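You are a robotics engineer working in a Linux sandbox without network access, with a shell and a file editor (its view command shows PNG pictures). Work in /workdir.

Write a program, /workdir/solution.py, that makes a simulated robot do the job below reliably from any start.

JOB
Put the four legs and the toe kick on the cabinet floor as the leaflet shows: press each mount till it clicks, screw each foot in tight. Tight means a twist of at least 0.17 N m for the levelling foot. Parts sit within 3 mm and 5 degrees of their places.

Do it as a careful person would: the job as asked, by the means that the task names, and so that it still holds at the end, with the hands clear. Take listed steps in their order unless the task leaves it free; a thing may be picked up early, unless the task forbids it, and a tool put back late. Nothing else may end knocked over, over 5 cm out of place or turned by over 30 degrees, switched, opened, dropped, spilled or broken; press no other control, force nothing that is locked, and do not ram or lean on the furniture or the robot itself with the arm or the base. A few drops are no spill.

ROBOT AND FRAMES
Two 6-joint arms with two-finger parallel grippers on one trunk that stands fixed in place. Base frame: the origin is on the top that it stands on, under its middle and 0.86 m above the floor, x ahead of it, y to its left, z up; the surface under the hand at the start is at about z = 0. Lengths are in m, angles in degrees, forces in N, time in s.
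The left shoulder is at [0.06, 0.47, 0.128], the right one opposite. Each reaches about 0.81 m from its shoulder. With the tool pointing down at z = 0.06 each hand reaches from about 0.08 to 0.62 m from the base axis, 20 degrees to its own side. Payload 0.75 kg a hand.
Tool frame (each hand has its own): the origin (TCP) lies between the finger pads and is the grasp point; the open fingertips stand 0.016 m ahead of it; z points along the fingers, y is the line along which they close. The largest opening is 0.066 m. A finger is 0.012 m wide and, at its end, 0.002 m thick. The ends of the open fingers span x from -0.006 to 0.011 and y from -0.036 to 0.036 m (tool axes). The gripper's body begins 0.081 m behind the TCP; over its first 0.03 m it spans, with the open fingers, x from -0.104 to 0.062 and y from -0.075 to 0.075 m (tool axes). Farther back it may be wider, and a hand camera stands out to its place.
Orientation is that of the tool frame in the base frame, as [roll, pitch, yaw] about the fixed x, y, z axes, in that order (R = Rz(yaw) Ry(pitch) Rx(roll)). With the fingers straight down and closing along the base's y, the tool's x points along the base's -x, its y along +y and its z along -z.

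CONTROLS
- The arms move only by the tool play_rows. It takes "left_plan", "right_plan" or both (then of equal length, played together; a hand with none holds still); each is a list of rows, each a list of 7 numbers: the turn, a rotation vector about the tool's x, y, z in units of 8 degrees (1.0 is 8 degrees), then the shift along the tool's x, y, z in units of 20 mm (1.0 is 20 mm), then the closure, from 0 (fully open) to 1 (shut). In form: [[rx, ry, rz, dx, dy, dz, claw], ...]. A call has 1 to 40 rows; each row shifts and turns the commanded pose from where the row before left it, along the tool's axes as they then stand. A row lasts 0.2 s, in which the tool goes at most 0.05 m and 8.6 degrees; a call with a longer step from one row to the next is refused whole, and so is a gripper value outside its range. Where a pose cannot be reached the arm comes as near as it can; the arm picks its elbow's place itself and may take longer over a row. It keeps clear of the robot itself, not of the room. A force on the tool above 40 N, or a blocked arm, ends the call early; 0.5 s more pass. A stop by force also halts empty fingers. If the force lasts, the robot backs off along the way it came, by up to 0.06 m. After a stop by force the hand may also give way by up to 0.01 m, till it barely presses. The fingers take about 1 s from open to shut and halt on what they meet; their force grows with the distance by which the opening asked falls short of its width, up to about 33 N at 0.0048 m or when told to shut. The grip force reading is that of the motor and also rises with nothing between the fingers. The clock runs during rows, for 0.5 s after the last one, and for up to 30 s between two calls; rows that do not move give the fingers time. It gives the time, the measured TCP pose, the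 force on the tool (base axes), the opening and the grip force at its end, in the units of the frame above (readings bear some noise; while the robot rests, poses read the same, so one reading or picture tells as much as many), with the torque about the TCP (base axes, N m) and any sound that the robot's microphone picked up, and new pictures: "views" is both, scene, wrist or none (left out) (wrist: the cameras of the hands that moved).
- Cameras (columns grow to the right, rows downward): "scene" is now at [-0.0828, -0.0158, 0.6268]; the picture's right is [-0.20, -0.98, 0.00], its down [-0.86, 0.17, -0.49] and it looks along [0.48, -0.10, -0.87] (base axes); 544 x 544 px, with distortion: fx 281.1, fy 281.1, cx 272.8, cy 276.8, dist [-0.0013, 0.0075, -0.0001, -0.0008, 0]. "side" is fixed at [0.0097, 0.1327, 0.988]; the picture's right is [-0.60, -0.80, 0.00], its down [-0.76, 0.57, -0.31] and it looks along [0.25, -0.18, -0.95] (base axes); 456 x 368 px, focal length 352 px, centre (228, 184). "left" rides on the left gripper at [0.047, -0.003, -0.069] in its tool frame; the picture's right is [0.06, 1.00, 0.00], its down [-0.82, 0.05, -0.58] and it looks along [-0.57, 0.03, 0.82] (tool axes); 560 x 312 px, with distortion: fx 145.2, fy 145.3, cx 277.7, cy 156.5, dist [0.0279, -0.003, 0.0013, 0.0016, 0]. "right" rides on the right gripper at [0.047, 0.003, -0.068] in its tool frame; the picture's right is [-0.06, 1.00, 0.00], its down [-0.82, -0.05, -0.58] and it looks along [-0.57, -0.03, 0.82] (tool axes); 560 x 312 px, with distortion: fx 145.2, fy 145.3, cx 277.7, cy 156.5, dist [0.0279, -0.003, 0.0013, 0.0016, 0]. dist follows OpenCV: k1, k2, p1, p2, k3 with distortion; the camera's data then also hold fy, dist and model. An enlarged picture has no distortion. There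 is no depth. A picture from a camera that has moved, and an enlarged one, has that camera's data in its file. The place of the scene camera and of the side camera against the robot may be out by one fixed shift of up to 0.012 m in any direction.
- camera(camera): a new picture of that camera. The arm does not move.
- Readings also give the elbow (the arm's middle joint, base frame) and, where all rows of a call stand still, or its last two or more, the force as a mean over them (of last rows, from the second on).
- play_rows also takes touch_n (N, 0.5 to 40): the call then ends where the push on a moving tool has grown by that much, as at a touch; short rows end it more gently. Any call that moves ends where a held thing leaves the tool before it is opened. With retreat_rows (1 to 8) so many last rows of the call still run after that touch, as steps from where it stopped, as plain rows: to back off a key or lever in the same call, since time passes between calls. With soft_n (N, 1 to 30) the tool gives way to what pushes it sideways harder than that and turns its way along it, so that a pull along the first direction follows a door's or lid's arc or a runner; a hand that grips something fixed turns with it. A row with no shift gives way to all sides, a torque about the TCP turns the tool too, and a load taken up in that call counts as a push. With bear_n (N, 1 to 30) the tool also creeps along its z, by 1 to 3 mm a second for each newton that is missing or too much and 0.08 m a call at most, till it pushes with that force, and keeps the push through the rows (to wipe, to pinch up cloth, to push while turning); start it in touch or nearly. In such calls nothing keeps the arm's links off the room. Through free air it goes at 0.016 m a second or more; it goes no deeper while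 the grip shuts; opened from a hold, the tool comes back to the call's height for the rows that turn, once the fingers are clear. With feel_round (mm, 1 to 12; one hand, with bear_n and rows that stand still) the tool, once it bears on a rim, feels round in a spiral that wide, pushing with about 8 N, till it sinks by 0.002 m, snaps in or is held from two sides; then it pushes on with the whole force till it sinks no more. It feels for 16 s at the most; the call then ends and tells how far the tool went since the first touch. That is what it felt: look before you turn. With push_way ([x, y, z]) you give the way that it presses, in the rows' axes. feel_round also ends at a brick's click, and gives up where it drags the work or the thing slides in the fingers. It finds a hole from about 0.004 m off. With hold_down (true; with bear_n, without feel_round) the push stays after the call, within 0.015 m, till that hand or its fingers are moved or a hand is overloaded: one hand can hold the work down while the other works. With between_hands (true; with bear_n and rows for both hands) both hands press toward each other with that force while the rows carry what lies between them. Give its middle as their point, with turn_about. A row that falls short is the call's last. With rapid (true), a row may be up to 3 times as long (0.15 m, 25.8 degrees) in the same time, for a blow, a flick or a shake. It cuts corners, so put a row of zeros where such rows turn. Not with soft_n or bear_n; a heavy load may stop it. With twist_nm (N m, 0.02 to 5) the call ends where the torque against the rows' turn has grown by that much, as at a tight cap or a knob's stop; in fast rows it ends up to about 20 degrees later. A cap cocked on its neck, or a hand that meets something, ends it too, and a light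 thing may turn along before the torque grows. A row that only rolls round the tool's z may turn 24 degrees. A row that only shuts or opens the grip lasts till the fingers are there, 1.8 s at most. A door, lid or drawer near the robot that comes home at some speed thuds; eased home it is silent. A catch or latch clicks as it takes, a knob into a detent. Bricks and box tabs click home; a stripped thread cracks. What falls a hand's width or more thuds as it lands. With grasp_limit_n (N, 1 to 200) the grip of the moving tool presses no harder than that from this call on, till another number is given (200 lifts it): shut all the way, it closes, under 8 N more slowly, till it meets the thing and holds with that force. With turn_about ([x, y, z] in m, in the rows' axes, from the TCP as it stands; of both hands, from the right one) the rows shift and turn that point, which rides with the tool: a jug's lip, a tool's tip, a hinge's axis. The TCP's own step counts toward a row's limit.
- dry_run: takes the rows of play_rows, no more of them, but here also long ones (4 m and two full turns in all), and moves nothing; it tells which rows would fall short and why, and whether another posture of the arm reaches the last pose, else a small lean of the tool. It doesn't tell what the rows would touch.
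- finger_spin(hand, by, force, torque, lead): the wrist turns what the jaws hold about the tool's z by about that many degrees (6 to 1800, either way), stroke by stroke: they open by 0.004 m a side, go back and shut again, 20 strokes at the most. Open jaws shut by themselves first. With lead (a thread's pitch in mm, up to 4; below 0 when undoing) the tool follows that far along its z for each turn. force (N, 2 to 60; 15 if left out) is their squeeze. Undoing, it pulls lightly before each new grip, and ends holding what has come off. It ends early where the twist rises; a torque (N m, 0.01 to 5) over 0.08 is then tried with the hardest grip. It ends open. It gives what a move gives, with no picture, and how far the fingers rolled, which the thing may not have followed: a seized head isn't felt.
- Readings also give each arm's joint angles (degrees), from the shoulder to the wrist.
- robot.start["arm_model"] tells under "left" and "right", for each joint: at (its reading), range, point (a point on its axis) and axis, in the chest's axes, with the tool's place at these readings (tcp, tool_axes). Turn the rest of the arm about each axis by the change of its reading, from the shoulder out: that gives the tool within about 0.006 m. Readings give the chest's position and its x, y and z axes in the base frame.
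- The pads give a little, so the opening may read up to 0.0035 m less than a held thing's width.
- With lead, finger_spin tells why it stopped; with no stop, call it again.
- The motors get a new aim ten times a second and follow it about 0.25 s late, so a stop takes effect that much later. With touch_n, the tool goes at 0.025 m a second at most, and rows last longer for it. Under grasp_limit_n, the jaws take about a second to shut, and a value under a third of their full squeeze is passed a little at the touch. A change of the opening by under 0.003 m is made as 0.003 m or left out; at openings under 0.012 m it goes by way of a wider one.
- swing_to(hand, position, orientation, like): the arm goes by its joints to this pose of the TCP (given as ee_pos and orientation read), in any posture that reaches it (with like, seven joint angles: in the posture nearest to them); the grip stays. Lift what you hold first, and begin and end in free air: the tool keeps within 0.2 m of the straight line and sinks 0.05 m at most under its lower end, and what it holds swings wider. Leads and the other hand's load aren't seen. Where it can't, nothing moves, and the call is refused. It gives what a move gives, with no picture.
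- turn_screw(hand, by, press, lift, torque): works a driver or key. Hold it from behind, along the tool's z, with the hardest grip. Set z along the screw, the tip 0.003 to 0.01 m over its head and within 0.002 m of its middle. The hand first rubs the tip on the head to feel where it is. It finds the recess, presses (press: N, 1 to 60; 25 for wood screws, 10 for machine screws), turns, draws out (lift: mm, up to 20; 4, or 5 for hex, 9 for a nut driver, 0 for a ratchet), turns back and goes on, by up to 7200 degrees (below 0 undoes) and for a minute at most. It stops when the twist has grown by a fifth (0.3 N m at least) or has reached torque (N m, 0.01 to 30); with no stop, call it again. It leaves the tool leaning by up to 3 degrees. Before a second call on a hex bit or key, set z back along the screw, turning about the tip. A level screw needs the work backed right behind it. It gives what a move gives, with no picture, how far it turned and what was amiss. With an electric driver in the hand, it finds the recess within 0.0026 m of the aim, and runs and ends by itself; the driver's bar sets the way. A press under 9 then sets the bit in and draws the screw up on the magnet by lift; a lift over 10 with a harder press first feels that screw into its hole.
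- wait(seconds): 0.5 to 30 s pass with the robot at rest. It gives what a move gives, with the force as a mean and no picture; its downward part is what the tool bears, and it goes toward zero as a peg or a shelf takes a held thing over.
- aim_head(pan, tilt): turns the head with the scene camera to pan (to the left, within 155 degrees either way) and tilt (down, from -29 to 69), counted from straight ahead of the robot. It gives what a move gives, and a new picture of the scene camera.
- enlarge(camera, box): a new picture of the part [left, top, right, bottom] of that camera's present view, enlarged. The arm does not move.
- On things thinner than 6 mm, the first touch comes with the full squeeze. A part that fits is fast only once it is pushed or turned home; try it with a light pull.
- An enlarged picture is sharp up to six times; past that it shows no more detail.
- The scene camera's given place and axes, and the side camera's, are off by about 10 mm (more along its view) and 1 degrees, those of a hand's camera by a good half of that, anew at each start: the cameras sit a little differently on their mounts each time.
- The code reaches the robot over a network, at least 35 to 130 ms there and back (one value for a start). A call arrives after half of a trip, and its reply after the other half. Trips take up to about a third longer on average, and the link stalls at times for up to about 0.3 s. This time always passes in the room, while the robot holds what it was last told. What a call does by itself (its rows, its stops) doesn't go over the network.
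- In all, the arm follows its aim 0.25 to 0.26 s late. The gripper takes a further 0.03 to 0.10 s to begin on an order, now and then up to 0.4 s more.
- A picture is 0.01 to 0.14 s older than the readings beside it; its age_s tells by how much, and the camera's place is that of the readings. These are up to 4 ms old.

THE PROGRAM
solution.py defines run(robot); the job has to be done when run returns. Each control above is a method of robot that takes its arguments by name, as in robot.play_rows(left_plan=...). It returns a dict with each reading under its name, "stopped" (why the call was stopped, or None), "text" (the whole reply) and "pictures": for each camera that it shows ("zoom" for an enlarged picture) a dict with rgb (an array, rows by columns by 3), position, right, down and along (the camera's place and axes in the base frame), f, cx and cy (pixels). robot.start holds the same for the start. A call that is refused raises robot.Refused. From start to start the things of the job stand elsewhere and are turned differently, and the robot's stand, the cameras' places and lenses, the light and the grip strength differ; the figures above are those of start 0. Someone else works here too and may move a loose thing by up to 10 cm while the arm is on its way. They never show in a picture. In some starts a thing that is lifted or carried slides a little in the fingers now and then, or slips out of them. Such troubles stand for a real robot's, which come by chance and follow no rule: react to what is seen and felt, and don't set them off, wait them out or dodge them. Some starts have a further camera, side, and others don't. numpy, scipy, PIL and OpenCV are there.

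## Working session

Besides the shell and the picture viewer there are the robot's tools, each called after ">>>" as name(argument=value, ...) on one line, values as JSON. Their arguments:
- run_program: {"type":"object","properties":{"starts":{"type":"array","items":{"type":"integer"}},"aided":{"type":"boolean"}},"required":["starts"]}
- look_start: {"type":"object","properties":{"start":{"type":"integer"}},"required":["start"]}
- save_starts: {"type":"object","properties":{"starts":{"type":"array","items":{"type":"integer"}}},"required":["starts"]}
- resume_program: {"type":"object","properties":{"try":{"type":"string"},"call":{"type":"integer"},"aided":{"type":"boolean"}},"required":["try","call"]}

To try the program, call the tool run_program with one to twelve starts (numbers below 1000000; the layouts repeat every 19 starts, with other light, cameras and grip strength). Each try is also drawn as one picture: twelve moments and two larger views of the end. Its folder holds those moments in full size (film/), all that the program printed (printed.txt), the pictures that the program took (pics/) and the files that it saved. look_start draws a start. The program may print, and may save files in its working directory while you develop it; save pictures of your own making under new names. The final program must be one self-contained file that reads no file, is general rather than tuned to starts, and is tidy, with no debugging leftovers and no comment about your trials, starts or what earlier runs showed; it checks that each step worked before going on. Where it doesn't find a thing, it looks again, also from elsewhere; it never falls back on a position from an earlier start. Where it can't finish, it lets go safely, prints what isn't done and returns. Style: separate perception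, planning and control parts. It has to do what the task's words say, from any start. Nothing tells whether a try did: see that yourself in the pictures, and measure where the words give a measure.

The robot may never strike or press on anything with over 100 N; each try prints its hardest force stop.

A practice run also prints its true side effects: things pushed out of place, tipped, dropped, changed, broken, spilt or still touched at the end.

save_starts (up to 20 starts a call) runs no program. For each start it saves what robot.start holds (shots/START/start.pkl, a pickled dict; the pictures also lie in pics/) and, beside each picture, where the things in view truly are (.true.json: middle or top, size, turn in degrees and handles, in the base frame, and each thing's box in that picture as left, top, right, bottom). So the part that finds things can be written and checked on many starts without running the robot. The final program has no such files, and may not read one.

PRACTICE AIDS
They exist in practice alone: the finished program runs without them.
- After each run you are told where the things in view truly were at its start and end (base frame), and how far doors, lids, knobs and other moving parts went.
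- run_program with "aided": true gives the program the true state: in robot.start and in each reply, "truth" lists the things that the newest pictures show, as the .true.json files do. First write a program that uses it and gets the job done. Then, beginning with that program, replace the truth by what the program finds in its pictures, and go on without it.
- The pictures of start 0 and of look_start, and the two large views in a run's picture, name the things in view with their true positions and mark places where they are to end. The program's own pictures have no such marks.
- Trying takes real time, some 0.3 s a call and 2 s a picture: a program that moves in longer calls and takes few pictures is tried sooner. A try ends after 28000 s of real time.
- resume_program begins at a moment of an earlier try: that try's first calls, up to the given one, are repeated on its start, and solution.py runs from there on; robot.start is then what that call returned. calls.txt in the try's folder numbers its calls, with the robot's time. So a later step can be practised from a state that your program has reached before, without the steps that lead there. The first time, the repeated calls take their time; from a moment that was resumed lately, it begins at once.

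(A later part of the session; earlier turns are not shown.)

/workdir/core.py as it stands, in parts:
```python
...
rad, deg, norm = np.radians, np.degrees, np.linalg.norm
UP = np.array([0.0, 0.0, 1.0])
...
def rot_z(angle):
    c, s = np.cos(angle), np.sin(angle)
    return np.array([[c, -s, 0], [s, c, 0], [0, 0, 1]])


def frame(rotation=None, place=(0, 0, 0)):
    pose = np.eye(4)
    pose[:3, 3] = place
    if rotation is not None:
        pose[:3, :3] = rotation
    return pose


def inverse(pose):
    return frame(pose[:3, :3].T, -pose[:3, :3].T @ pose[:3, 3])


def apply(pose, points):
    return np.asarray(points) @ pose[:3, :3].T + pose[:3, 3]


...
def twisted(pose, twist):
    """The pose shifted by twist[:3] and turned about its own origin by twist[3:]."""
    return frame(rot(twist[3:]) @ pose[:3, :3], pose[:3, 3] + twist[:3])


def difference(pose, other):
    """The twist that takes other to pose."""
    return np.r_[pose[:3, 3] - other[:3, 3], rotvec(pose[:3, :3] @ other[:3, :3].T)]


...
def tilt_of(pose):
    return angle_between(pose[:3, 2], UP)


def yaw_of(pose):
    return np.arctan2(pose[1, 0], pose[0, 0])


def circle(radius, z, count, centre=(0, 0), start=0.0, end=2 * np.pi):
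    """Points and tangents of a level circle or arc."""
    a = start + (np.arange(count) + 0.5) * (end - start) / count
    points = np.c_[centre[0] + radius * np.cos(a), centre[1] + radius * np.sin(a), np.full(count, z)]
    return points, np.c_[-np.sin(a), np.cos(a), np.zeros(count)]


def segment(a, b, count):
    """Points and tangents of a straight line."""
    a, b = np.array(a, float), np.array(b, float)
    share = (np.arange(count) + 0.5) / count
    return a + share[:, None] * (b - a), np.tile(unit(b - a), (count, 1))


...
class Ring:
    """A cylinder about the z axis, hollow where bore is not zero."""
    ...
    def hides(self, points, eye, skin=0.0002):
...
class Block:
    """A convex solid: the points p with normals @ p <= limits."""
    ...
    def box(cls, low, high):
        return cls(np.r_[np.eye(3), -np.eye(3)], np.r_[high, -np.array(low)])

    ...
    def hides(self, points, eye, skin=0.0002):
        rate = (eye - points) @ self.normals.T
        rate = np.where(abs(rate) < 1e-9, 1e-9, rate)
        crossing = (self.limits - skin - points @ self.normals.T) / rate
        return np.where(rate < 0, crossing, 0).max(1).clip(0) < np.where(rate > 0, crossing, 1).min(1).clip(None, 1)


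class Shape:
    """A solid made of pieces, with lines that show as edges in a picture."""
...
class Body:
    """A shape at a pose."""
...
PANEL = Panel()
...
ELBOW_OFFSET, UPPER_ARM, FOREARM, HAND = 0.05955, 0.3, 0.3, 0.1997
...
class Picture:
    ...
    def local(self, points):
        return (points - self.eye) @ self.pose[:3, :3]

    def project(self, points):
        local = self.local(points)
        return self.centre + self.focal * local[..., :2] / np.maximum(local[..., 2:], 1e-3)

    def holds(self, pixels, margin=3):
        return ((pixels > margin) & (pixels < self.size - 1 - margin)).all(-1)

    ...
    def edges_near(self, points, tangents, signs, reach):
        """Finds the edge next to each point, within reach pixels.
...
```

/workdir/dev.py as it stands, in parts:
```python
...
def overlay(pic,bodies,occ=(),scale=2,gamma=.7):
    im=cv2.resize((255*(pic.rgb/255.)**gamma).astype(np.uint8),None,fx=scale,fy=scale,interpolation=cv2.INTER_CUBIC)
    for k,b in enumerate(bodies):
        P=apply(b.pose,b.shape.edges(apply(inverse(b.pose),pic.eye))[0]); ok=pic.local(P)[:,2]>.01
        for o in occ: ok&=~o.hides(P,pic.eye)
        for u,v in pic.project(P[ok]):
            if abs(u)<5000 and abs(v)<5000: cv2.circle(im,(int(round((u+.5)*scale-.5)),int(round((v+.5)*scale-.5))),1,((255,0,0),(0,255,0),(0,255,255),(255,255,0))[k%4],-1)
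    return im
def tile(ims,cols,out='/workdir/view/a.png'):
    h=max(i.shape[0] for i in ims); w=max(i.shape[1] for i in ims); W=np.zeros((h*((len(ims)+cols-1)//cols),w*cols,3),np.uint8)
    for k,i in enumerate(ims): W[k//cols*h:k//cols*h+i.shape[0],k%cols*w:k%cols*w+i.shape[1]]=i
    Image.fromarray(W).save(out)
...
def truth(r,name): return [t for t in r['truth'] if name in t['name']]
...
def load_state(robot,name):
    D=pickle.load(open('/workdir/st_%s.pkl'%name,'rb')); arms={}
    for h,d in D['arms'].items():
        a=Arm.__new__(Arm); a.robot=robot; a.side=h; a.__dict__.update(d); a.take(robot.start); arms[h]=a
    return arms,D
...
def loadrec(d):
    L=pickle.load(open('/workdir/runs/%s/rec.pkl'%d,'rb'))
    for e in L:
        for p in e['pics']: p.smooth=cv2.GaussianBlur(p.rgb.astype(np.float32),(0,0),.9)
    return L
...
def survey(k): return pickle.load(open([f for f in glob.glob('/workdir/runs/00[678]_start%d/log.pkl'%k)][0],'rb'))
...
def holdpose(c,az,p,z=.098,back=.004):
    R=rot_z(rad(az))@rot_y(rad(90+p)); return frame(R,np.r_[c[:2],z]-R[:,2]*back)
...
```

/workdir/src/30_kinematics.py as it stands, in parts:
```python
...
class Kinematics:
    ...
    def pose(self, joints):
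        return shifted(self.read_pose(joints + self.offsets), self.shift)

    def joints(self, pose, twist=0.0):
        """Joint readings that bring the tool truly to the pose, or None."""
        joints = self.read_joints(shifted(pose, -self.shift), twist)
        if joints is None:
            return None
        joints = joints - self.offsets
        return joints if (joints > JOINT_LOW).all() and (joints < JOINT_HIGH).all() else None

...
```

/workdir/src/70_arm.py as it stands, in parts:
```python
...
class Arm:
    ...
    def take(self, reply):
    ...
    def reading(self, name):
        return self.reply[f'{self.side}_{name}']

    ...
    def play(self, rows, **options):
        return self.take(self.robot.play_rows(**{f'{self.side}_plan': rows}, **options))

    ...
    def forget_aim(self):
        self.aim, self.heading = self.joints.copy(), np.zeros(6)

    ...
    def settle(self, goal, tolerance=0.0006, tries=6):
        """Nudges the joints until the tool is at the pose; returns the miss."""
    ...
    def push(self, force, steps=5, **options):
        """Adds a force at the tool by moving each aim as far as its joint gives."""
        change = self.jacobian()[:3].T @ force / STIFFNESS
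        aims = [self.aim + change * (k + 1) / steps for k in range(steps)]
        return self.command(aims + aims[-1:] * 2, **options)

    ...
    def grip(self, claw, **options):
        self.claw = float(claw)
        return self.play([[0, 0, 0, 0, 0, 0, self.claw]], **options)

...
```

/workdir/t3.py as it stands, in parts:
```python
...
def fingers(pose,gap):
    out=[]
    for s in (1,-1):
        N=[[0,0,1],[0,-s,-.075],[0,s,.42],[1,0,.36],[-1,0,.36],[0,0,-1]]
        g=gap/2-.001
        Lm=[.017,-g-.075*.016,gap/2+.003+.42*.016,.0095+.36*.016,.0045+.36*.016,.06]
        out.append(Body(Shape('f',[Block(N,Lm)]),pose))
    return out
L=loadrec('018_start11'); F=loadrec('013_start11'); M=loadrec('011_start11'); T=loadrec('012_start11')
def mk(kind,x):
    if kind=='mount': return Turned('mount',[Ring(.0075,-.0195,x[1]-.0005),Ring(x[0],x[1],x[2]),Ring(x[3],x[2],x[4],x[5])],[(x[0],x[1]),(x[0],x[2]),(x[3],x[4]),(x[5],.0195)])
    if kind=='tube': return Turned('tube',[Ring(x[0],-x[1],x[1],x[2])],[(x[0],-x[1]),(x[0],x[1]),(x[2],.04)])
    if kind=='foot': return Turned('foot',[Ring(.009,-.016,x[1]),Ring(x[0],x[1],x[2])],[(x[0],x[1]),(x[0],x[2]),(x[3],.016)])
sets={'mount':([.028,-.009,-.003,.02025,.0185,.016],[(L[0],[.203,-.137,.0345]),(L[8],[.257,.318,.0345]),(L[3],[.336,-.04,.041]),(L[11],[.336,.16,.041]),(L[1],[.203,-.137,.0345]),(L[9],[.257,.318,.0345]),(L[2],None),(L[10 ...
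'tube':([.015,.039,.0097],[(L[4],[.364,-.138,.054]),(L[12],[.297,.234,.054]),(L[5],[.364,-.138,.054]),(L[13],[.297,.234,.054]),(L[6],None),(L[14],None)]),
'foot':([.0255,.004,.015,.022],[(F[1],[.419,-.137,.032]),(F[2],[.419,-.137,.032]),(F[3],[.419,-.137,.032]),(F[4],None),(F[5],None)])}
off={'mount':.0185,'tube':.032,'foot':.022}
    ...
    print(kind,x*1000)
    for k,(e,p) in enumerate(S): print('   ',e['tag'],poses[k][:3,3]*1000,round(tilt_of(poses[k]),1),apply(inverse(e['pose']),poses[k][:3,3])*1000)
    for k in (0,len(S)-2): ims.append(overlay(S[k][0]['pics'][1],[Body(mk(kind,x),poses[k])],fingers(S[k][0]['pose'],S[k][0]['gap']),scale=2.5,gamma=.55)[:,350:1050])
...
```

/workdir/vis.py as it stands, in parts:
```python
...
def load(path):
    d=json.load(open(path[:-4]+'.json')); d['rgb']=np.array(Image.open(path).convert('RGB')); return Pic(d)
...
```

View /workdir/view/a.png

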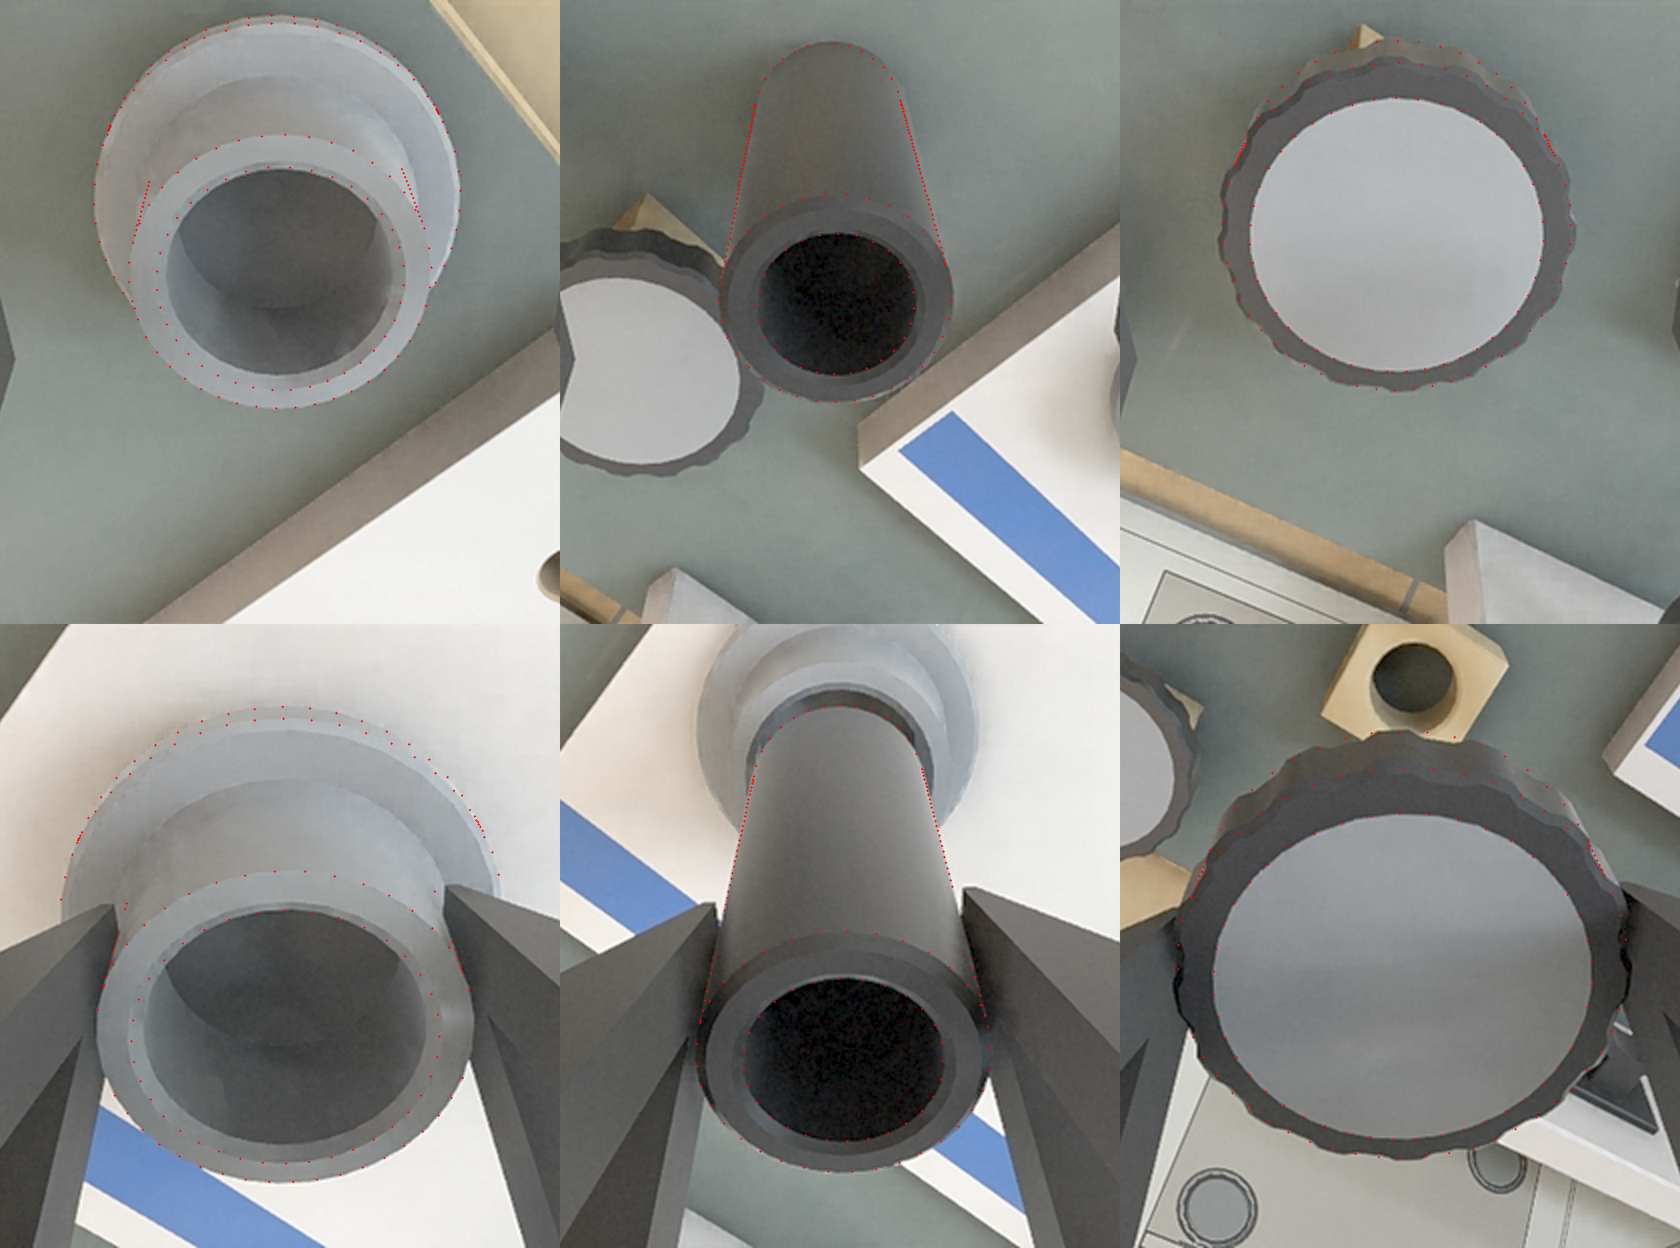

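```bash
cd /workdir; export OMP_NUM_THREADS=1; python - <<'E'
s=open('t3.py').read()
s=s.replace("(x[5],.0195)])","(x[5],x[6])])").replace("[.028,-.009,-.003,.02025,.0185,.016]","[.028,-.009,-.004,.02015,.0187,.0152,.0177]")
s=s.replace("(x[2],.04)])","(x[2],x[3])])").replace("[.015,.039,.0097]","[.0148,.0395,.0093,.0387]").replace("[.0255,.004,.015,.022]","[.0252,.002,.0148,.021]")
s=s.replace("for k,(e,p) in enumerate(S): print","for k,(e,p) in enumerate(S[:0]): print")
open('t3.py','w').write(s)
E
python t3.py
cat > t4.py <<'E'
from dev import *
exec(open('t3.py').read().split("L=loadrec")[0])
L=loadrec('018_start11'); S=[e for e in L if e['tag']=='kick']
# kick frame: origin mid-height between clip centres, x along, y toward the board
def lines(x):
    face,back,ro,ri,h,pw,ph,pt,a=x; out=[]
    for y,z in ((face,.04),(back,.04),(face,-.04)): out.append(segment([-.138,y,z],[.138,y,z],60))
    for sx in (-.14,.14):
        out+= [segment([sx,face,-.038],[sx,face,.038],12),segment([sx,face+.001,.04],[sx,back-.001,.04],4)]
    for cx in (-.1,.1):
        for r in (ro,ri):
            for z in (-h,h): out.append(circle(r,z,30,(cx,0),-.7,np.pi+.7))
        for y,z in ((face,ph),(face-pt,-ph)): out.append(segment([cx-pw+.002,y,z],[cx+pw-.002,y,z],10))
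        for s in (-1,1): out.append(segment([cx+s*pw,face-pt/2,-ph+.002],[cx+s*pw,face-pt/2,ph-.002],10))
    return np.concatenate([o[0] for o in out]),np.concatenate([o[1] for o in out])
def shape(x):
    face,back,ro,ri,h,pw,ph,pt,a=x
    return Shape('k',[Block.box([-.14,face,-.04],[.14,back,.04])]+[p for cx in (-.1,.1) for p in (Ring(ro,-h,h,ri,(cx,0)),Block.box([cx-.007,.018,-h],[cx+.007,face,h]),Block.box([cx-pw,face-pt,-ph],[cx+pw,face,ph]))])
x=np.array([.031,.042,.020,.0158,.007,.018,.018,.002,0]); x0=x.copy(); T=frame(rot_z(-np.pi/2),[.448,.059,.055]); T0=T.copy()
for reach in (.003,.002,.002,.0015,.001,.001,.0007):
    obs=[]
    for e in S:
        pic=e['pics'][1]; P,Tn=lines(x); W=apply(T,P); ok=~shape(x).hides(P,apply(inverse(T),pic.eye))&pic.holds(pic.project(W))&(pic.local(W)[:,2]>.02)
        for o in fingers(e['pose'],e['gap']): ok&=~o.hides(W,pic.eye)
        sc=pic.focal/np.median(pic.local(W[ok])[:,2]); px,ac,st=pic.edges_near(W[ok],Tn[ok]@T[:3,:3].T,np.zeros(ok.sum()),max(int(reach*sc),2)); obs.append((pic,ok,px,ac,np.clip((st-.04)/.12,0,1)))
    def res(v):
        Tk=twisted(T,v[9:]); return np.concatenate([(v[:9]-x0)/.002,difference(Tk,T0)/[.003,.003,.002,.01,.01,.01]]+[((pic.project(apply(Tk,lines(v[:9])[0][ok]))-px)*ac).sum(1)*np.sqrt(w)/.7 for pic,ok,px,ac,w in obs])
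    v=least_squares(res,np.r_[x,np.zeros(6)],loss='cauchy',x_scale=1e-3,max_nfev=15).x; T=twisted(T,v[9:]); x=v[:9]
print(x*1000,T[:3,3]*1000,deg(yaw_of(T)),tilt_of(T))
sh=shape(x); sh.lines=[lines(x)]
tile([overlay(e['pics'][1],[Body(sh,T)],fingers(e['pose'],e['gap']),scale=3,gamma=.55)[v:v+640,u:u+560] for e,(u,v) in zip(S,((600,200),(800,50),(700,296)))],3)
E
python t4.py
```

```text
mount [27.62 -6.81 -2.03 19.77 20.54 14.95 19.09]
tube [14.78 39.18  9.85 37.49]
foot [25.19  1.68 14.73 21.07]
[29.54 41.4  19.94 15.39  0.01 17.72 20.59  1.71 -0.  ] [449.13  58.98  55.37] -89.95265673277758 0.5060182892081806
```

View /workdir/view/a.png

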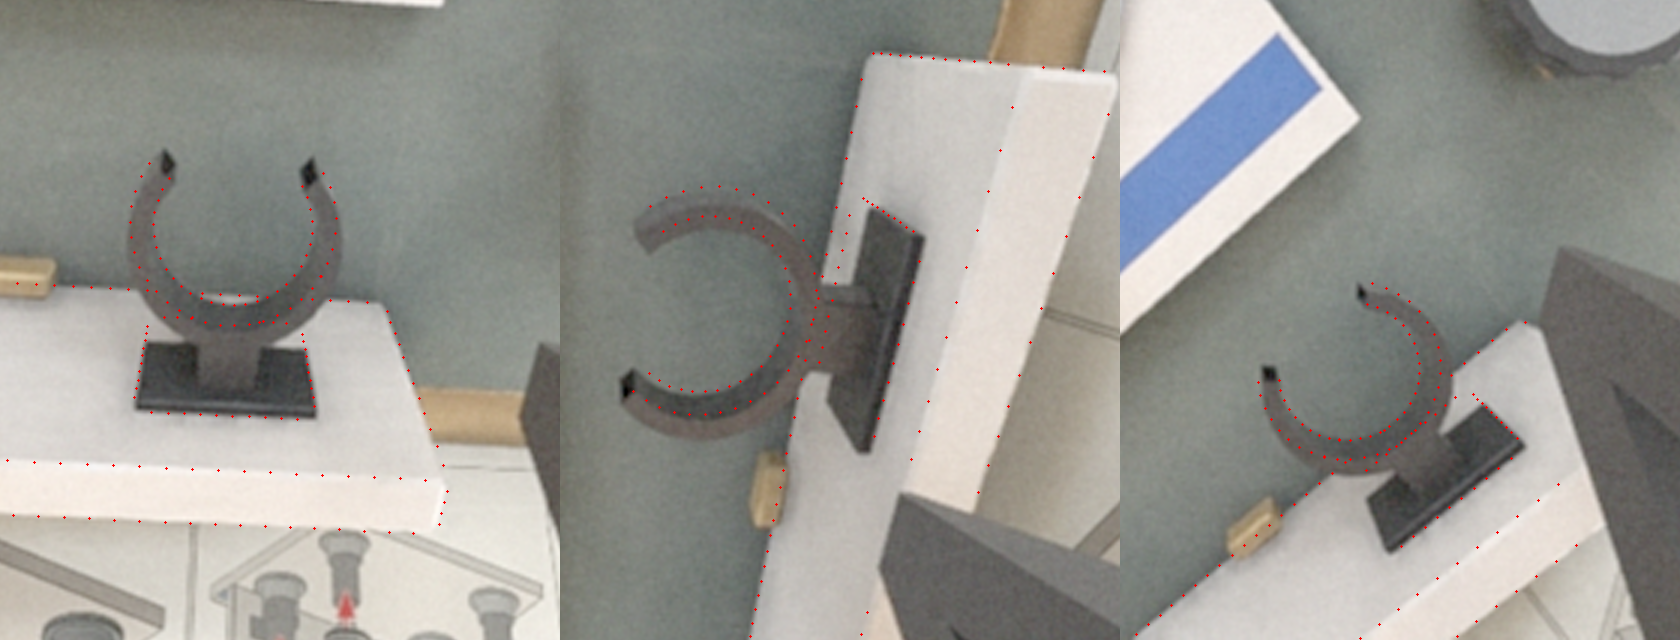

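```bash
cd /workdir; export OMP_NUM_THREADS=1; python - <<'E'
s=open('t4.py').read()
s=s.replace("for z in (-h,h)","for z in (a-h,a+h)").replace("((face,ph),(face-pt,-ph))","((face,a+ph),(face-pt,a-ph))").replace("-ph+.002]","a-ph+.002]").replace(",ph-.002]",",a+ph-.002]")
s=s.replace("Ring(ro,-h,h,","Ring(ro,a-h,a+h,").replace(".018,-h],[cx+.007,face,h]",".018,a-h],[cx+.007,face,a+h]").replace("face-pt,-ph],[cx+pw,face,ph]","face-pt,a-ph],[cx+pw,face,a+ph]")
s=s.replace("[.031,.042,.020,.0158,.007,.018,.018,.002,0]","[.030,.042,.020,.0155,.007,.018,.014,.002,.007]")
open('t4.py','w').write(s)
E
python t4.py
```

```text
[30.94 42.95 19.2  15.6   6.86 17.84 11.41  3.65  9.35] [448.07  59.11  54.44] -90.02656192621953 0.448436457210827
```

View /workdir/view/a.png

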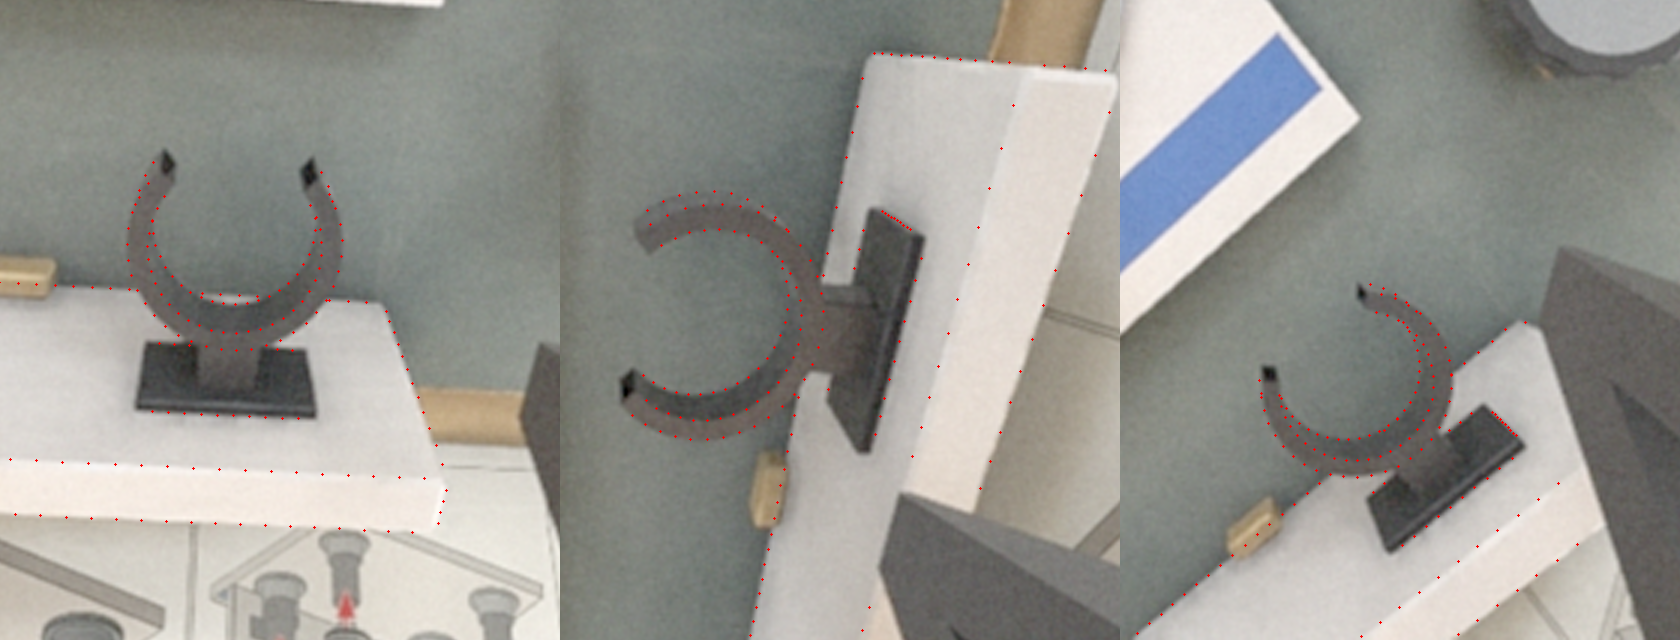

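```bash
cd /workdir
cat > solution.py <<'E'
import sys; sys.path.insert(0,'/workdir')
from dev import *
def run(robot):
    A,D=load_state(robot,'h1'); a=A['right']; b=A['left']; Tp=D['Tp']; sys.stdout=open('log.txt','w',buffering=1); c=np.array([.212,-.045,.1]); a.forget_aim()
    def roll(d,step=20,**o):
        n=int(np.ceil(abs(d)/step)); a.play([[0,0,float(d/n/8),0,0,0,a.claw]]*n+[[0,0,0,0,0,0,a.claw]]*2,**o); a.aim[5]+=rad(d)
        if a.reply['stopped']: a.forget_aim()
    def state(tag):
        r=robot.camera(camera='scene')
        n=lambda k:[(t['centre'][2],t['yaw']) for t in truth(r,k) if norm(np.array(t['centre'][:2])-c[:2])<.03]
        f,t=n('foot'),n('tube'); b.take(a.reply); rel=((f[0][1]-t[0][1])-280)%360-7 if f and t else None
        print(tag,'q6 %.1f'%deg(a.joints[5]),'T',a.reading('wrist_torque')[2],'F',a.reply.get('right_mean force'),f,t,n('mount'),'to go',rel,a.reply.get('heard',''),(a.reply['stopped'] or '')[:60]); return rel
    def reset():
        b.grip(1); a.grip(0); roll(150-deg(a.joints[5])); a.grip(1); r=state(' held'); roll(-np.clip(60-(r or 0),1,70)); state(' undone'); b.grip(0); a.grip(0); roll(40-deg(a.joints[5])); a.grip(1)
    for F,step in ((0,24),(12,24),(25,24),(25,6),(0,6),(12,12)):
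        reset(); a.push(-F*UP); state('load %s step %s'%(F,step)); roll(120,step); state('turned'); a.push(F*UP)
E
```

```text
(no output)
```

>>> resume_program(try="023_start11", call=601, aided=true)

```text
start 11: the program ran to its end; ended at 723 s after 96 calls; force stops 0; side effects: plinth foot2 is still touched; picture: runs/024_start11/film.png
truly, at the start (base frame, m): cabinet floor panel middle [0.291, 0.06, 0.023], turned -90.0 degrees; leg tube middle [0.297, 0.234, 0.054], turned -9.0 degrees; leg tube middle [0.364, -0.138, 0.054], turned -1.0 degrees; leg tube middle [0.342, 0.32, 0.054], turned -77.0 degrees; leg tube middle [0.402, -0.204, 0.054], turned -52.0 degrees; toe kick middle [0.462, 0.06, 0.054], turned -90.0 degrees; leg mount middle [0.171, 0.257, 0.034], turned -13.0 degrees; levelling foot middle [0.419, 0.257, 0.032], turned -90.0 degrees; leg mount middle [0.203, -0.137, 0.035], turned -90.0 degrees; levelling foot middle [0.419, -0.137, 0.032], turned -90.0 degrees; leg mount middle [0.257, 0.318, 0.035], turned -90.0 degrees; levelling foot middle [0.473, 0.318, 0.032], turned -90.0 degrees; leg mount middle [0.191, -0.257, 0.024], turned -153.0 degrees; levelling foot middle [0.473, -0.198, 0.032], turned -90.0 degrees; plinth legs kit board middle [0.335, 0.06, 0.018], turned -90.0 degrees; plinth legs leaflet middle [0.621, 0.054, 0.133], turned -90.0 degrees
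truly, at the end (base frame, m): cabinet floor panel middle [0.294, 0.051, 0.023], turned -92.0 degrees; leg tube middle [0.297, 0.234, 0.054], turned -9.0 degrees; leg tube middle [0.21, -0.047, 0.079], turned -90.0 degrees; leg tube middle [0.342, 0.32, 0.054], turned -77.0 degrees; leg tube middle [0.402, -0.204, 0.054], turned -52.0 degrees; toe kick middle [0.462, 0.06, 0.054], turned -90.0 degrees; leg mount middle [0.17, 0.257, 0.034], turned -13.0 degrees; levelling foot middle [0.419, 0.257, 0.032], turned -90.0 degrees; leg mount middle [0.211, -0.047, 0.041], turned -149.0 degrees; levelling foot middle [0.209, -0.046, 0.115], turned -147.0 degrees; leg mount middle [0.257, 0.318, 0.035], turned -90.0 degrees; levelling foot middle [0.473, 0.318, 0.032], turned -90.0 degrees; leg mount middle [0.191, -0.26, 0.023], turned -152.0 degrees; levelling foot middle [0.473, -0.198, 0.032], turned -90.0 degrees; plinth legs kit board middle [0.335, 0.06, 0.018], turned -90.0 degrees; plinth legs leaflet middle [0.621, 0.054, 0.133], turned -90.0 degrees
```

```bash
cd /workdir; cut -c1-200 runs/024_start11/log.txt
```

```text
 held q6 149.6 T 0.07 F [-0.69, -0.17, 1.84] [(0.115, -66.0)] [(0.079, 0.0)] [(0.041, -143.0)] to go 7.0  
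 undone q6 97.2 T -0.17 F [-0.01, 1.7, -0.02] [(0.116, -14.0)] [(0.079, 0.0)] [(0.041, -143.0)] to go 59.0  
load 0 step 24 q6 39.9 T -0.13 F [-1.13, -2.95, -0.04] [(0.115, -10.0)] [(0.079, 3.0)] [(0.041, -142.0)] to go 60.0  
turned q6 159.4 T 0.15 F [-0.43, 1.3, 2.81] [(0.115, -129.0)] [(0.079, -65.0)] [(0.041, -143.0)] to go 9.0  
 held q6 150.4 T -0.07 F [-0.35, 1.86, 2.03] [(0.115, -129.0)] [(0.079, -65.0)] [(0.041, -143.0)] to go 9.0  
 undone q6 99.7 T -0.18 F [-1.44, -0.97, 0.26] [(0.115, -78.0)] [(0.079, -65.0)] [(0.041, -143.0)] to go 60.0  
load 12 step 24 q6 39.9 T 0.1 F [1.3, 2.1, 12.52] [(0.115, -78.0)] [(0.079, -66.0)] [(0.041, -143.0)] to go 61.0  
turned q6 159.4 T 0.1 F [-0.4, 2.09, 12.2] [(0.115, 163.0)] [(0.079, -139.0)] [(0.041, -143.0)] to go 15.0  
 held q6 150.3 T -0.11 F [-1.44, -1.07, -0.01] [(0.115, 163.0)] [(0.079, -139.0)] [(0.041, -143.0)] to go 15.0  
 undone q6 105.5 T -0.13 F [-0.65, 0.08, 0.38] [(0.115, -152.0)] [(0.078, -139.0)] [(0.041, -143.0)] to go 60.0  
load 25 step 24 q6 39.8 T 0.01 F [1.72, 2.43, 25.99] [(0.115, -151.0)] [(0.079, -138.0)] [(0.041, -143.0)] to go 60.0  
turned q6 159.1 T 0.12 F [1.26, 3.89, 22.63] [(0.115, 90.0)] [(0.078, 147.0)] [(0.041, -144.0)] to go 16.0  
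 held q6 150.4 T -0.12 F [0.45, 3.4, 1.18] [(0.115, 90.0)] [(0.079, 147.0)] [(0.041, -144.0)] to go 16.0  
 undone q6 106.8 T -0.11 F [-0.34, 1.88, 0.64] [(0.115, 134.0)] [(0.078, 147.0)] [(0.041, -144.0)] to go 60.0  
load 25 step 6 q6 39.6 T 0.01 F [1.7, 4.07, 24.2] [(0.115, 134.0)] [(0.078, 147.0)] [(0.041, -144.0)] to go 60.0  
turned q6 159.3 T 0.17 F [-0.89, -2.22, 19.93] [(0.115, 14.0)] [(0.078, 71.0)] [(0.041, -148.0)] to go 16.0  
 held q6 150.1 T 0.0 F [-0.19, 0.13, -0.21] [(0.115, 14.0)] [(0.079, 71.0)] [(0.041, -148.0)] to go 16.0  
 undone q6 106.6 T -0.11 F [-1.17, -1.91, -0.05] [(0.115, 58.0)] [(0.078, 71.0)] [(0.041, -148.0)] to go 60.0  
load 0 step 6 q6 39.9 T -0.12 F [-0.97, -3.98, 0.1] [(0.115, 59.0)] [(0.079, 72.0)] [(0.041, -148.0)] to go 60.0  
turned q6 159.5 T 0.09 F [-1.06, -1.29, 0.33] [(0.115, -61.0)] [(0.079, -15.0)] [(0.041, -148.0)] to go 27.0  
 held q6 150.3 T -0.09 F [0.34, 3.71, 1.12] [(0.115, -61.0)] [(0.079, -15.0)] [(0.041, -148.0)] to go 27.0  
 undone q6 117.4 T -0.12 F [-0.8, 1.62, 0.52] [(0.115, -28.0)] [(0.079, -15.0)] [(0.041, -148.0)] to go 60.0  
load 12 step 12 q6 40.1 T -0.02 F [-0.81, -3.02, 8.43] [(0.115, -27.0)] [(0.078, -15.0)] [(0.041, -148.0)] to go 61.0  
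turned q6 159.6 T 0.14 F [0.52, 1.0, 10.89] [(0.115, -147.0)] [(0.079, -90.0)] [(0.041, -149.0)] to go 16.0  
```

```bash
cd /workdir
python - <<'E'
s=open('solution.py').read()
s=s[:s.index("    for F,step in")]+"""    for F,step in (((0,5,-25),12),((0,10,-25),12),((7,7,-25),6),((0,-10,-25),12),((0,6,-8),12),((0,0,-12),'rapid'),((0,14,-25),12)):
        reset(); F=np.array(F,float); a.push(F); state('load %s step %s'%(F,step)); p0=a.pose[:3,3]
        if step=='rapid':
            try: roll(120,60,rapid=True)
            except robot.Refused as e: print(e); roll(120,24)
        else: roll(120,step)
        state('turned'); print('      moved',(a.pose[:3,3]-p0)*1000,a.reading('wrist_torque')); a.push(-F); a.grip(0)
        t=[t for t in truth(robot.camera(camera='scene'),'tube') if norm(np.array(t['centre'][:2])-c[:2])<.04]
        if t:
            c[:2]=t[0]['centre'][:2]; a.settle(frame(a.pose[:3,:3],np.r_[c[:2],.1365])); b.forget_aim(); b.settle(holdpose(c,-73,10,.091,.007))
"""
open('solution.py','w').write(s)
E
```

```text
(no output)
```

>>> resume_program(try="023_start11", call=601, aided=true)

```text
start 11: the program ran to its end; ended at 825 s after 199 calls; force stops 0; side effects: none; picture: runs/025_start11/film.png
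truly, at the start (base frame, m): cabinet floor panel middle [0.291, 0.06, 0.023], turned -90.0 degrees; leg tube middle [0.297, 0.234, 0.054], turned -9.0 degrees; leg tube middle [0.364, -0.138, 0.054], turned -1.0 degrees; leg tube middle [0.342, 0.32, 0.054], turned -77.0 degrees; leg tube middle [0.402, -0.204, 0.054], turned -52.0 degrees; toe kick middle [0.462, 0.06, 0.054], turned -90.0 degrees; leg mount middle [0.171, 0.257, 0.034], turned -13.0 degrees; levelling foot middle [0.419, 0.257, 0.032], turned -90.0 degrees; leg mount middle [0.203, -0.137, 0.035], turned -90.0 degrees; levelling foot middle [0.419, -0.137, 0.032], turned -90.0 degrees; leg mount middle [0.257, 0.318, 0.035], turned -90.0 degrees; levelling foot middle [0.473, 0.318, 0.032], turned -90.0 degrees; leg mount middle [0.191, -0.257, 0.024], turned -153.0 degrees; levelling foot middle [0.473, -0.198, 0.032], turned -90.0 degrees; plinth legs kit board middle [0.335, 0.06, 0.018], turned -90.0 degrees; plinth legs leaflet middle [0.621, 0.054, 0.133], turned -90.0 degrees
truly, at the end (base frame, m): cabinet floor panel middle [0.294, 0.054, 0.023], turned -95.0 degrees; leg tube middle [0.297, 0.234, 0.054], turned -9.0 degrees; leg tube middle [0.205, -0.038, 0.078], turned -54.0 degrees; leg tube middle [0.342, 0.32, 0.054], turned -77.0 degrees; leg tube middle [0.402, -0.204, 0.054], turned -52.0 degrees; toe kick middle [0.462, 0.06, 0.054], turned -90.0 degrees; levelling foot middle [0.419, 0.257, 0.032], turned -90.0 degrees; leg mount middle [0.205, -0.038, 0.041], turned -170.0 degrees; levelling foot middle [0.205, -0.038, 0.114], turned -126.0 degrees; leg mount middle [0.257, 0.318, 0.035], turned -90.0 degrees; levelling foot middle [0.473, 0.318, 0.032], turned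 -90.0 degrees; leg mount middle [0.191, -0.261, 0.023], turned -152.0 degrees; levelling foot middle [0.473, -0.198, 0.032], turned -90.0 degrees; plinth legs kit board middle [0.335, 0.06, 0.018], turned -90.0 degrees; plinth legs leaflet middle [0.621, 0.054, 0.133], turned -90.0 degrees
```

```bash
cd /workdir; grep -v "held\|undone" runs/025_start11/log.txt | cut -c1-200
```

```text
load [  0.   5. -25.] step 12 q6 40.0 T 0.03 F [3.22, -6.55, 21.33] [(0.115, -10.0)] [(0.078, 3.0)] [(0.041, -142.0)] to go 60.0  
turned q6 159.5 T 0.18 F [2.95, -5.43, 24.06] [(0.115, -129.0)] [(0.078, -71.0)] [(0.041, -144.0)] to go 15.0  
      moved [-2.2   0.89 -1.02] [-0.35, -0.04, 0.18]
load [  0.  10. -25.] step 12 q6 39.9 T 0.1 F [4.79, -12.41, 29.99] [(0.115, -83.0)] [(0.079, -70.0)] [(0.041, -144.0)] to go 60.0  
turned q6 159.2 T 0.17 F [4.45, -12.85, 17.32] [(0.115, 170.0)] [(0.079, -117.0)] [(0.041, -149.0)] to go 0.0  
      moved [ 0.06  4.69 -3.52] [-0.25, -0.65, 0.17]
load [  7.   7. -25.] step 6 q6 39.9 T -0.06 F [-13.66, -4.9, 25.61] [(0.115, -130.0)] [(0.079, -119.0)] [(0.041, -149.0)] to go 62.0  
turned q6 159.2 T 0.22 F [-14.39, -8.05, 21.23] [(0.114, 109.0)] [(0.078, -178.0)] [(0.041, -154.0)] to go 0.0  
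      moved [-1.8   0.31 -2.59] [-0.33, 0.76, 0.22]
load [  0. -10. -25.] step 12 q6 39.9 T -0.01 F [-3.58, 15.55, 18.16] [(0.115, 170.0)] [(0.078, -177.0)] [(0.041, -154.0)] to go 60.0  
turned q6 159.2 T 0.29 F [-3.42, 12.88, 19.38] [(0.115, 55.0)] [(0.079, 128.0)] [(0.041, -160.0)] to go 0.0  
      moved [ 1.73 -5.48 -1.75] [-0.01, 0.52, 0.29]
load [ 0.  6. -8.] step 12 q6 39.7 T 0.07 F [3.8, -5.98, 14.42] [(0.115, 113.0)] [(0.078, 127.0)] [(0.041, -160.0)] to go 59.0  
turned q6 159.3 T 0.22 F [2.19, -8.8, 8.01] [(0.115, -7.0)] [(0.079, 66.0)] [(0.041, -164.0)] to go 0.0  
      moved [-3.42  3.58 -0.64] [-0.41, 0.03, 0.22]
load [  0.   0. -12.] step rapid q6 39.7 T -0.06 F [0.26, 2.27, 9.42] [(0.115, 52.0)] [(0.078, 67.0)] [(0.041, -164.0)] to go 58.0  
row 1 steps farther than a row can; nothing moved
turned q6 159.1 T 0.13 F [-0.27, 0.75, 7.77] [(0.115, -67.0)] [(0.079, 6.0)] [(0.041, -165.0)] to go 0.0  
      moved [-3.3   0.69 -1.03] [0.03, 0.27, 0.13]
load [  0.  14. -25.] step 12 q6 39.9 T 0.04 F [5.77, -14.7, 20.56] [(0.115, -8.0)] [(0.078, 4.0)] [(0.041, -165.0)] to go 61.0  
turned q6 159.3 T 0.26 F [8.55, -8.12, 16.45] [(0.115, -126.0)] [(0.079, -53.0)] [(0.041, -171.0)] to go 0.0  
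      moved [-2.74  7.4  -1.02] [-0.05, -0.69, 0.26]
```

```bash
cd /workdir
cat > t5.py <<'E'
from dev import *
for k in range(19):
    S=pickle.load(open('shots/%d/start.pkl'%k,'rb')); T=survey(k)['truth']
    g=lambda n:[t for t in T if n in t['name']]
    p,b,kk,l=g('panel')[0],g('board')[0],g('kick')[0],g('leaflet')[0]; Tp=frame(rot_z(rad(p['yaw'])),p['centre']); H=apply(Tp,PANEL.HOLES)
    d=[min(norm(h[:2]-[.06,s]) for s in (.47,-.47)) for h in H]
    print(k,'panel',p['centre'],p['yaw'],p['tilt'],'board',b['centre'][:2],b['yaw'],'front %.3f'%(b['centre'][0]-.17),'minhole %.3f'%H[:,0].min(),'reach %.3f'%max(d),'kick',kk['centre'],kk['yaw'],kk['tilt'],'leaf',l['centre'][:2],l['yaw'],[len(g(n)) for n in('mount','tube','foot')])
print(set(t['name'] for k in range(19) for t in survey(k)['truth']))
E
python t5.py
```

```text
Traceback (most recent call last):
  File "/workdir/t5.py", line 5, in <module>
    p,b,kk,l=g('panel')[0],g('board')[0],g('kick')[0],g('leaflet')[0]; Tp=frame(rot_z(rad(p['yaw'])),p['centre']); H=apply(Tp,PANEL.HOLES)
                           ~~~~~~~~~~^^^
IndexError: list index out of range
```

```bash
cd /workdir; cat >> dev.py <<'E'
import json
def alltruth(k):
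    T=list(survey(k)['truth'])
    for f in glob.glob('/workdir/shots/%d/pics/*.true.json'%k):
        J=json.load(open(f)); J=J if isinstance(J,list) else [v for v in J.values() if isinstance(v,list) and v and isinstance(v[0],dict)][0]
        for t in J:
            if not any(t['name']==u['name'] and norm(np.array(t['centre'])-u['centre'])<.01 for u in T): T.append(t)
    return T
E
sed -i "s/T=survey(k)\['truth'\]/T=alltruth(k)/; s/for t in survey(k)\['truth'\]/for t in alltruth(k)/" t5.py; python t5.py; head -c 600 shots/0/pics/000_scene.true.json
```

```text
0 panel [0.291, -0.09, 0.023] -90.0 0 board [0.335, -0.09] -90.0 front 0.165 minhole 0.211 reach 0.536 kick [0.463, -0.09, 0.054] -90.0 0 leaf [0.623, -0.094] -92.0 [4, 4, 4]
1 panel [0.238, -0.03, 0.023] -180.0 0 board [0.335, -0.04] -90.0 front 0.165 minhole 0.138 reach 0.504 kick [0.462, -0.04, 0.054] -90.0 0 leaf [0.635, -0.04] -90.0 [4, 4, 4]
2 panel [0.341, -0.04, 0.023] -90.0 0 board [0.385, -0.04] -90.0 front 0.215 minhole 0.261 reach 0.524 kick [0.512, -0.04, 0.054] -90.0 0 leaf [0.679, -0.001] -91.0 [4, 4, 4]
{"time_s": 0.0, "things": [{"name": "cabinet floor panel", "centre": [0.291, -0.09, 0.023], "size": [0.28, 0.24, 0.018], "yaw": -90.0, "tilt": 0, "foot_top_z": [0.014, 0.032], "box": [213, 214, 342, 316]}, {"name": "leg tube", "centre": [0.36, 0.101, 0.054], "size": [0.03, 0.03, 0.08], "yaw": 120.0, "tilt": 0, "foot_top_z": [0.014, 0.094], "box": [182, 229, 202, 258]}, {"name": "leg tube", "centre": [0.28, -0.284, 0.054], "size": [0.03, 0.03, 0.08], "yaw": -117.0, "tilt": 0, "foot_top_z": [0.014, 0.094], "box": [342, 229, 362, 258]}, {"name": "leg tube", "centre": [0.258, 0.117, 0.054], "size"Traceback (most recent call last):
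  File "/workdir/t5.py", line 5, in <module>
    p,b,kk,l=g('panel')[0],g('board')[0],g('kick')[0],g('leaflet')[0]; Tp=frame(rot_z(rad(p['yaw'])),p['centre']); H=apply(Tp,PANEL.HOLES)
                                                      ~~~~~~~~~~~~^^^
IndexError: list index out of range
```

```bash
cd /workdir; sed -i "s/g=lambda n:\[t for t in T if n in t\['name'\]\]/g=lambda n:[t for t in T if n in t['name']] or [dict(centre=[0,0,0],yaw=0,tilt=0)]/" t5.py; python t5.py
```

```text
0 panel [0.291, -0.09, 0.023] -90.0 0 board [0.335, -0.09] -90.0 front 0.165 minhole 0.211 reach 0.536 kick [0.463, -0.09, 0.054] -90.0 0 leaf [0.623, -0.094] -92.0 [4, 4, 4]
1 panel [0.238, -0.03, 0.023] -180.0 0 board [0.335, -0.04] -90.0 front 0.165 minhole 0.138 reach 0.504 kick [0.462, -0.04, 0.054] -90.0 0 leaf [0.635, -0.04] -90.0 [4, 4, 4]
2 panel [0.341, -0.04, 0.023] -90.0 0 board [0.385, -0.04] -90.0 front 0.215 minhole 0.261 reach 0.524 kick [0.512, -0.04, 0.054] -90.0 0 leaf [0.679, -0.001] -91.0 [4, 4, 4]
3 panel [0.291, 0.06, 0.023] -90.0 0 board [0.335, 0.06] -90.0 front 0.165 minhole 0.211 reach 0.511 kick [0.462, 0.06, 0.054] -90.0 0 leaf [0, 0] 0 [4, 4, 4]
4 panel [0.291, 0.01, 0.023] -90.0 0 board [0.335, 0.01] -90.0 front 0.165 minhole 0.211 reach 0.470 kick [0.462, 0.01, 0.054] -90.0 0 leaf [0.633, -0.014] -91.0 [4, 4, 4]
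5 panel [0.228, 0.022, 0.023] 81.0 0 board [0.326, 0.013] -92.0 front 0.156 minhole 0.168 reach 0.447 kick [0.453, 0.008, 0.054] -92.0 0 leaf [0.635, 0.01] -90.0 [4, 4, 4]
6 panel [0.279, 0.008, 0.023] -92.0 0 board [0.323, 0.006] -92.0 front 0.153 minhole 0.196 reach 0.458 kick [0.45, 0.002, 0.054] -92.0 0 leaf [0.624, 0.01] -90.0 [4, 4, 4]
7 panel [0.345, 0.016, 0.023] -92.0 0 board [0.388, 0.015] -92.0 front 0.218 minhole 0.262 reach 0.504 kick [0.516, 0.011, 0.054] -92.0 0 leaf [0.685, 0.01] -90.0 [4, 4, 4]
8 panel [0.283, 0.06, 0.023] -91.0 0 board [0.327, 0.059] -91.0 front 0.157 minhole 0.201 reach 0.505 kick [0.455, 0.056, 0.054] -91.0 0 leaf [0.635, 0.06] -90.0 [4, 4, 4]
9 panel [0.216, 0.028, 0.023] 178.0 0 board [0.385, 0.06] -90.0 front 0.215 minhole 0.114 reach 0.517 kick [0.512, 0.06, 0.054] -90.0 0 leaf [0.685, 0.06] -90.0 [4, 4, 4]
10 panel [0.273, 0.06, 0.023] 90.0 0 board [0.385, 0.06] -90.0 front 0.215 minhole 0.228 reach 0.520 kick [0.512, 0.06, 0.054] -90.0 0 leaf [0.678, 0.052] -91.0 [4, 4, 4]
11 panel [0.291, 0.06, 0.023] -90.0 0 board [0.335, 0.06] -90.0 front 0.165 minhole 0.211 reach 0.511 kick [0.462, 0.06, 0.054] -90.0 0 leaf [0.621, 0.054] -90.0 [4, 4, 4]
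12 panel [0.287, 0.014, 0.023] -91.0 0 board [0.331, 0.014] -91.0 front 0.161 minhole 0.205 reach 0.469 kick [0.458, 0.012, 0.054] -91.0 0 leaf [0.633, 0.04] -91.0 [4, 4, 4]
13 panel [0.291, 0.01, 0.023] -90.0 0 board [0.335, 0.01] -90.0 front 0.165 minhole 0.211 reach 0.470 kick [0.459, 0.019, 0.054] 89.0 0 leaf [0.635, 0.01] -90.0 [4, 4, 4]
14 panel [0.295, 0.009, 0.023] -90.0 0 board [0.339, 0.008] -90.0 front 0.169 minhole 0.215 reach 0.471 kick [0.467, 0.007, 0.054] -90.0 0 leaf [0.635, 0.01] -90.0 [4, 4, 4]
15 panel [0.291, -0.04, 0.023] -90.0 0 board [0.335, -0.04] -90.0 front 0.165 minhole 0.211 reach 0.494 kick [0.462, -0.04, 0.054] -90.0 0 leaf [0.635, -0.04] -90.0 [4, 4, 4]
16 panel [0.323, 0.039, 0.023] -91.0 0 board [0.367, 0.039] -91.0 front 0.197 minhole 0.241 reach 0.510 kick [0.495, 0.037, 0.054] -91.0 0 leaf [0.668, 0.08] -87.0 [4, 4, 4]
17 panel [0.341, -0.09, 0.023] -90.0 0 board [0.385, -0.09] -90.0 front 0.215 minhole 0.261 reach 0.564 kick [0.512, -0.09, 0.054] -90.0 0 leaf [0.671, -0.075] -90.0 [4, 4, 4]
18 panel [0.338, 0.07, 0.023] -89.0 0 board [0.382, 0.071] -89.0 front 0.212 minhole 0.256 reach 0.548 kick [0.51, 0.073, 0.054] -89.0 0 leaf [0, 0] 0 [4, 4, 4]
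{'bored cabinet door', 'leg mount', 'plinth legs leaflet', 'cabinet floor panel', 'levelling foot', 'plinth legs kit board', 'leg tube', 'cup hinge', 'toe kick'}
```

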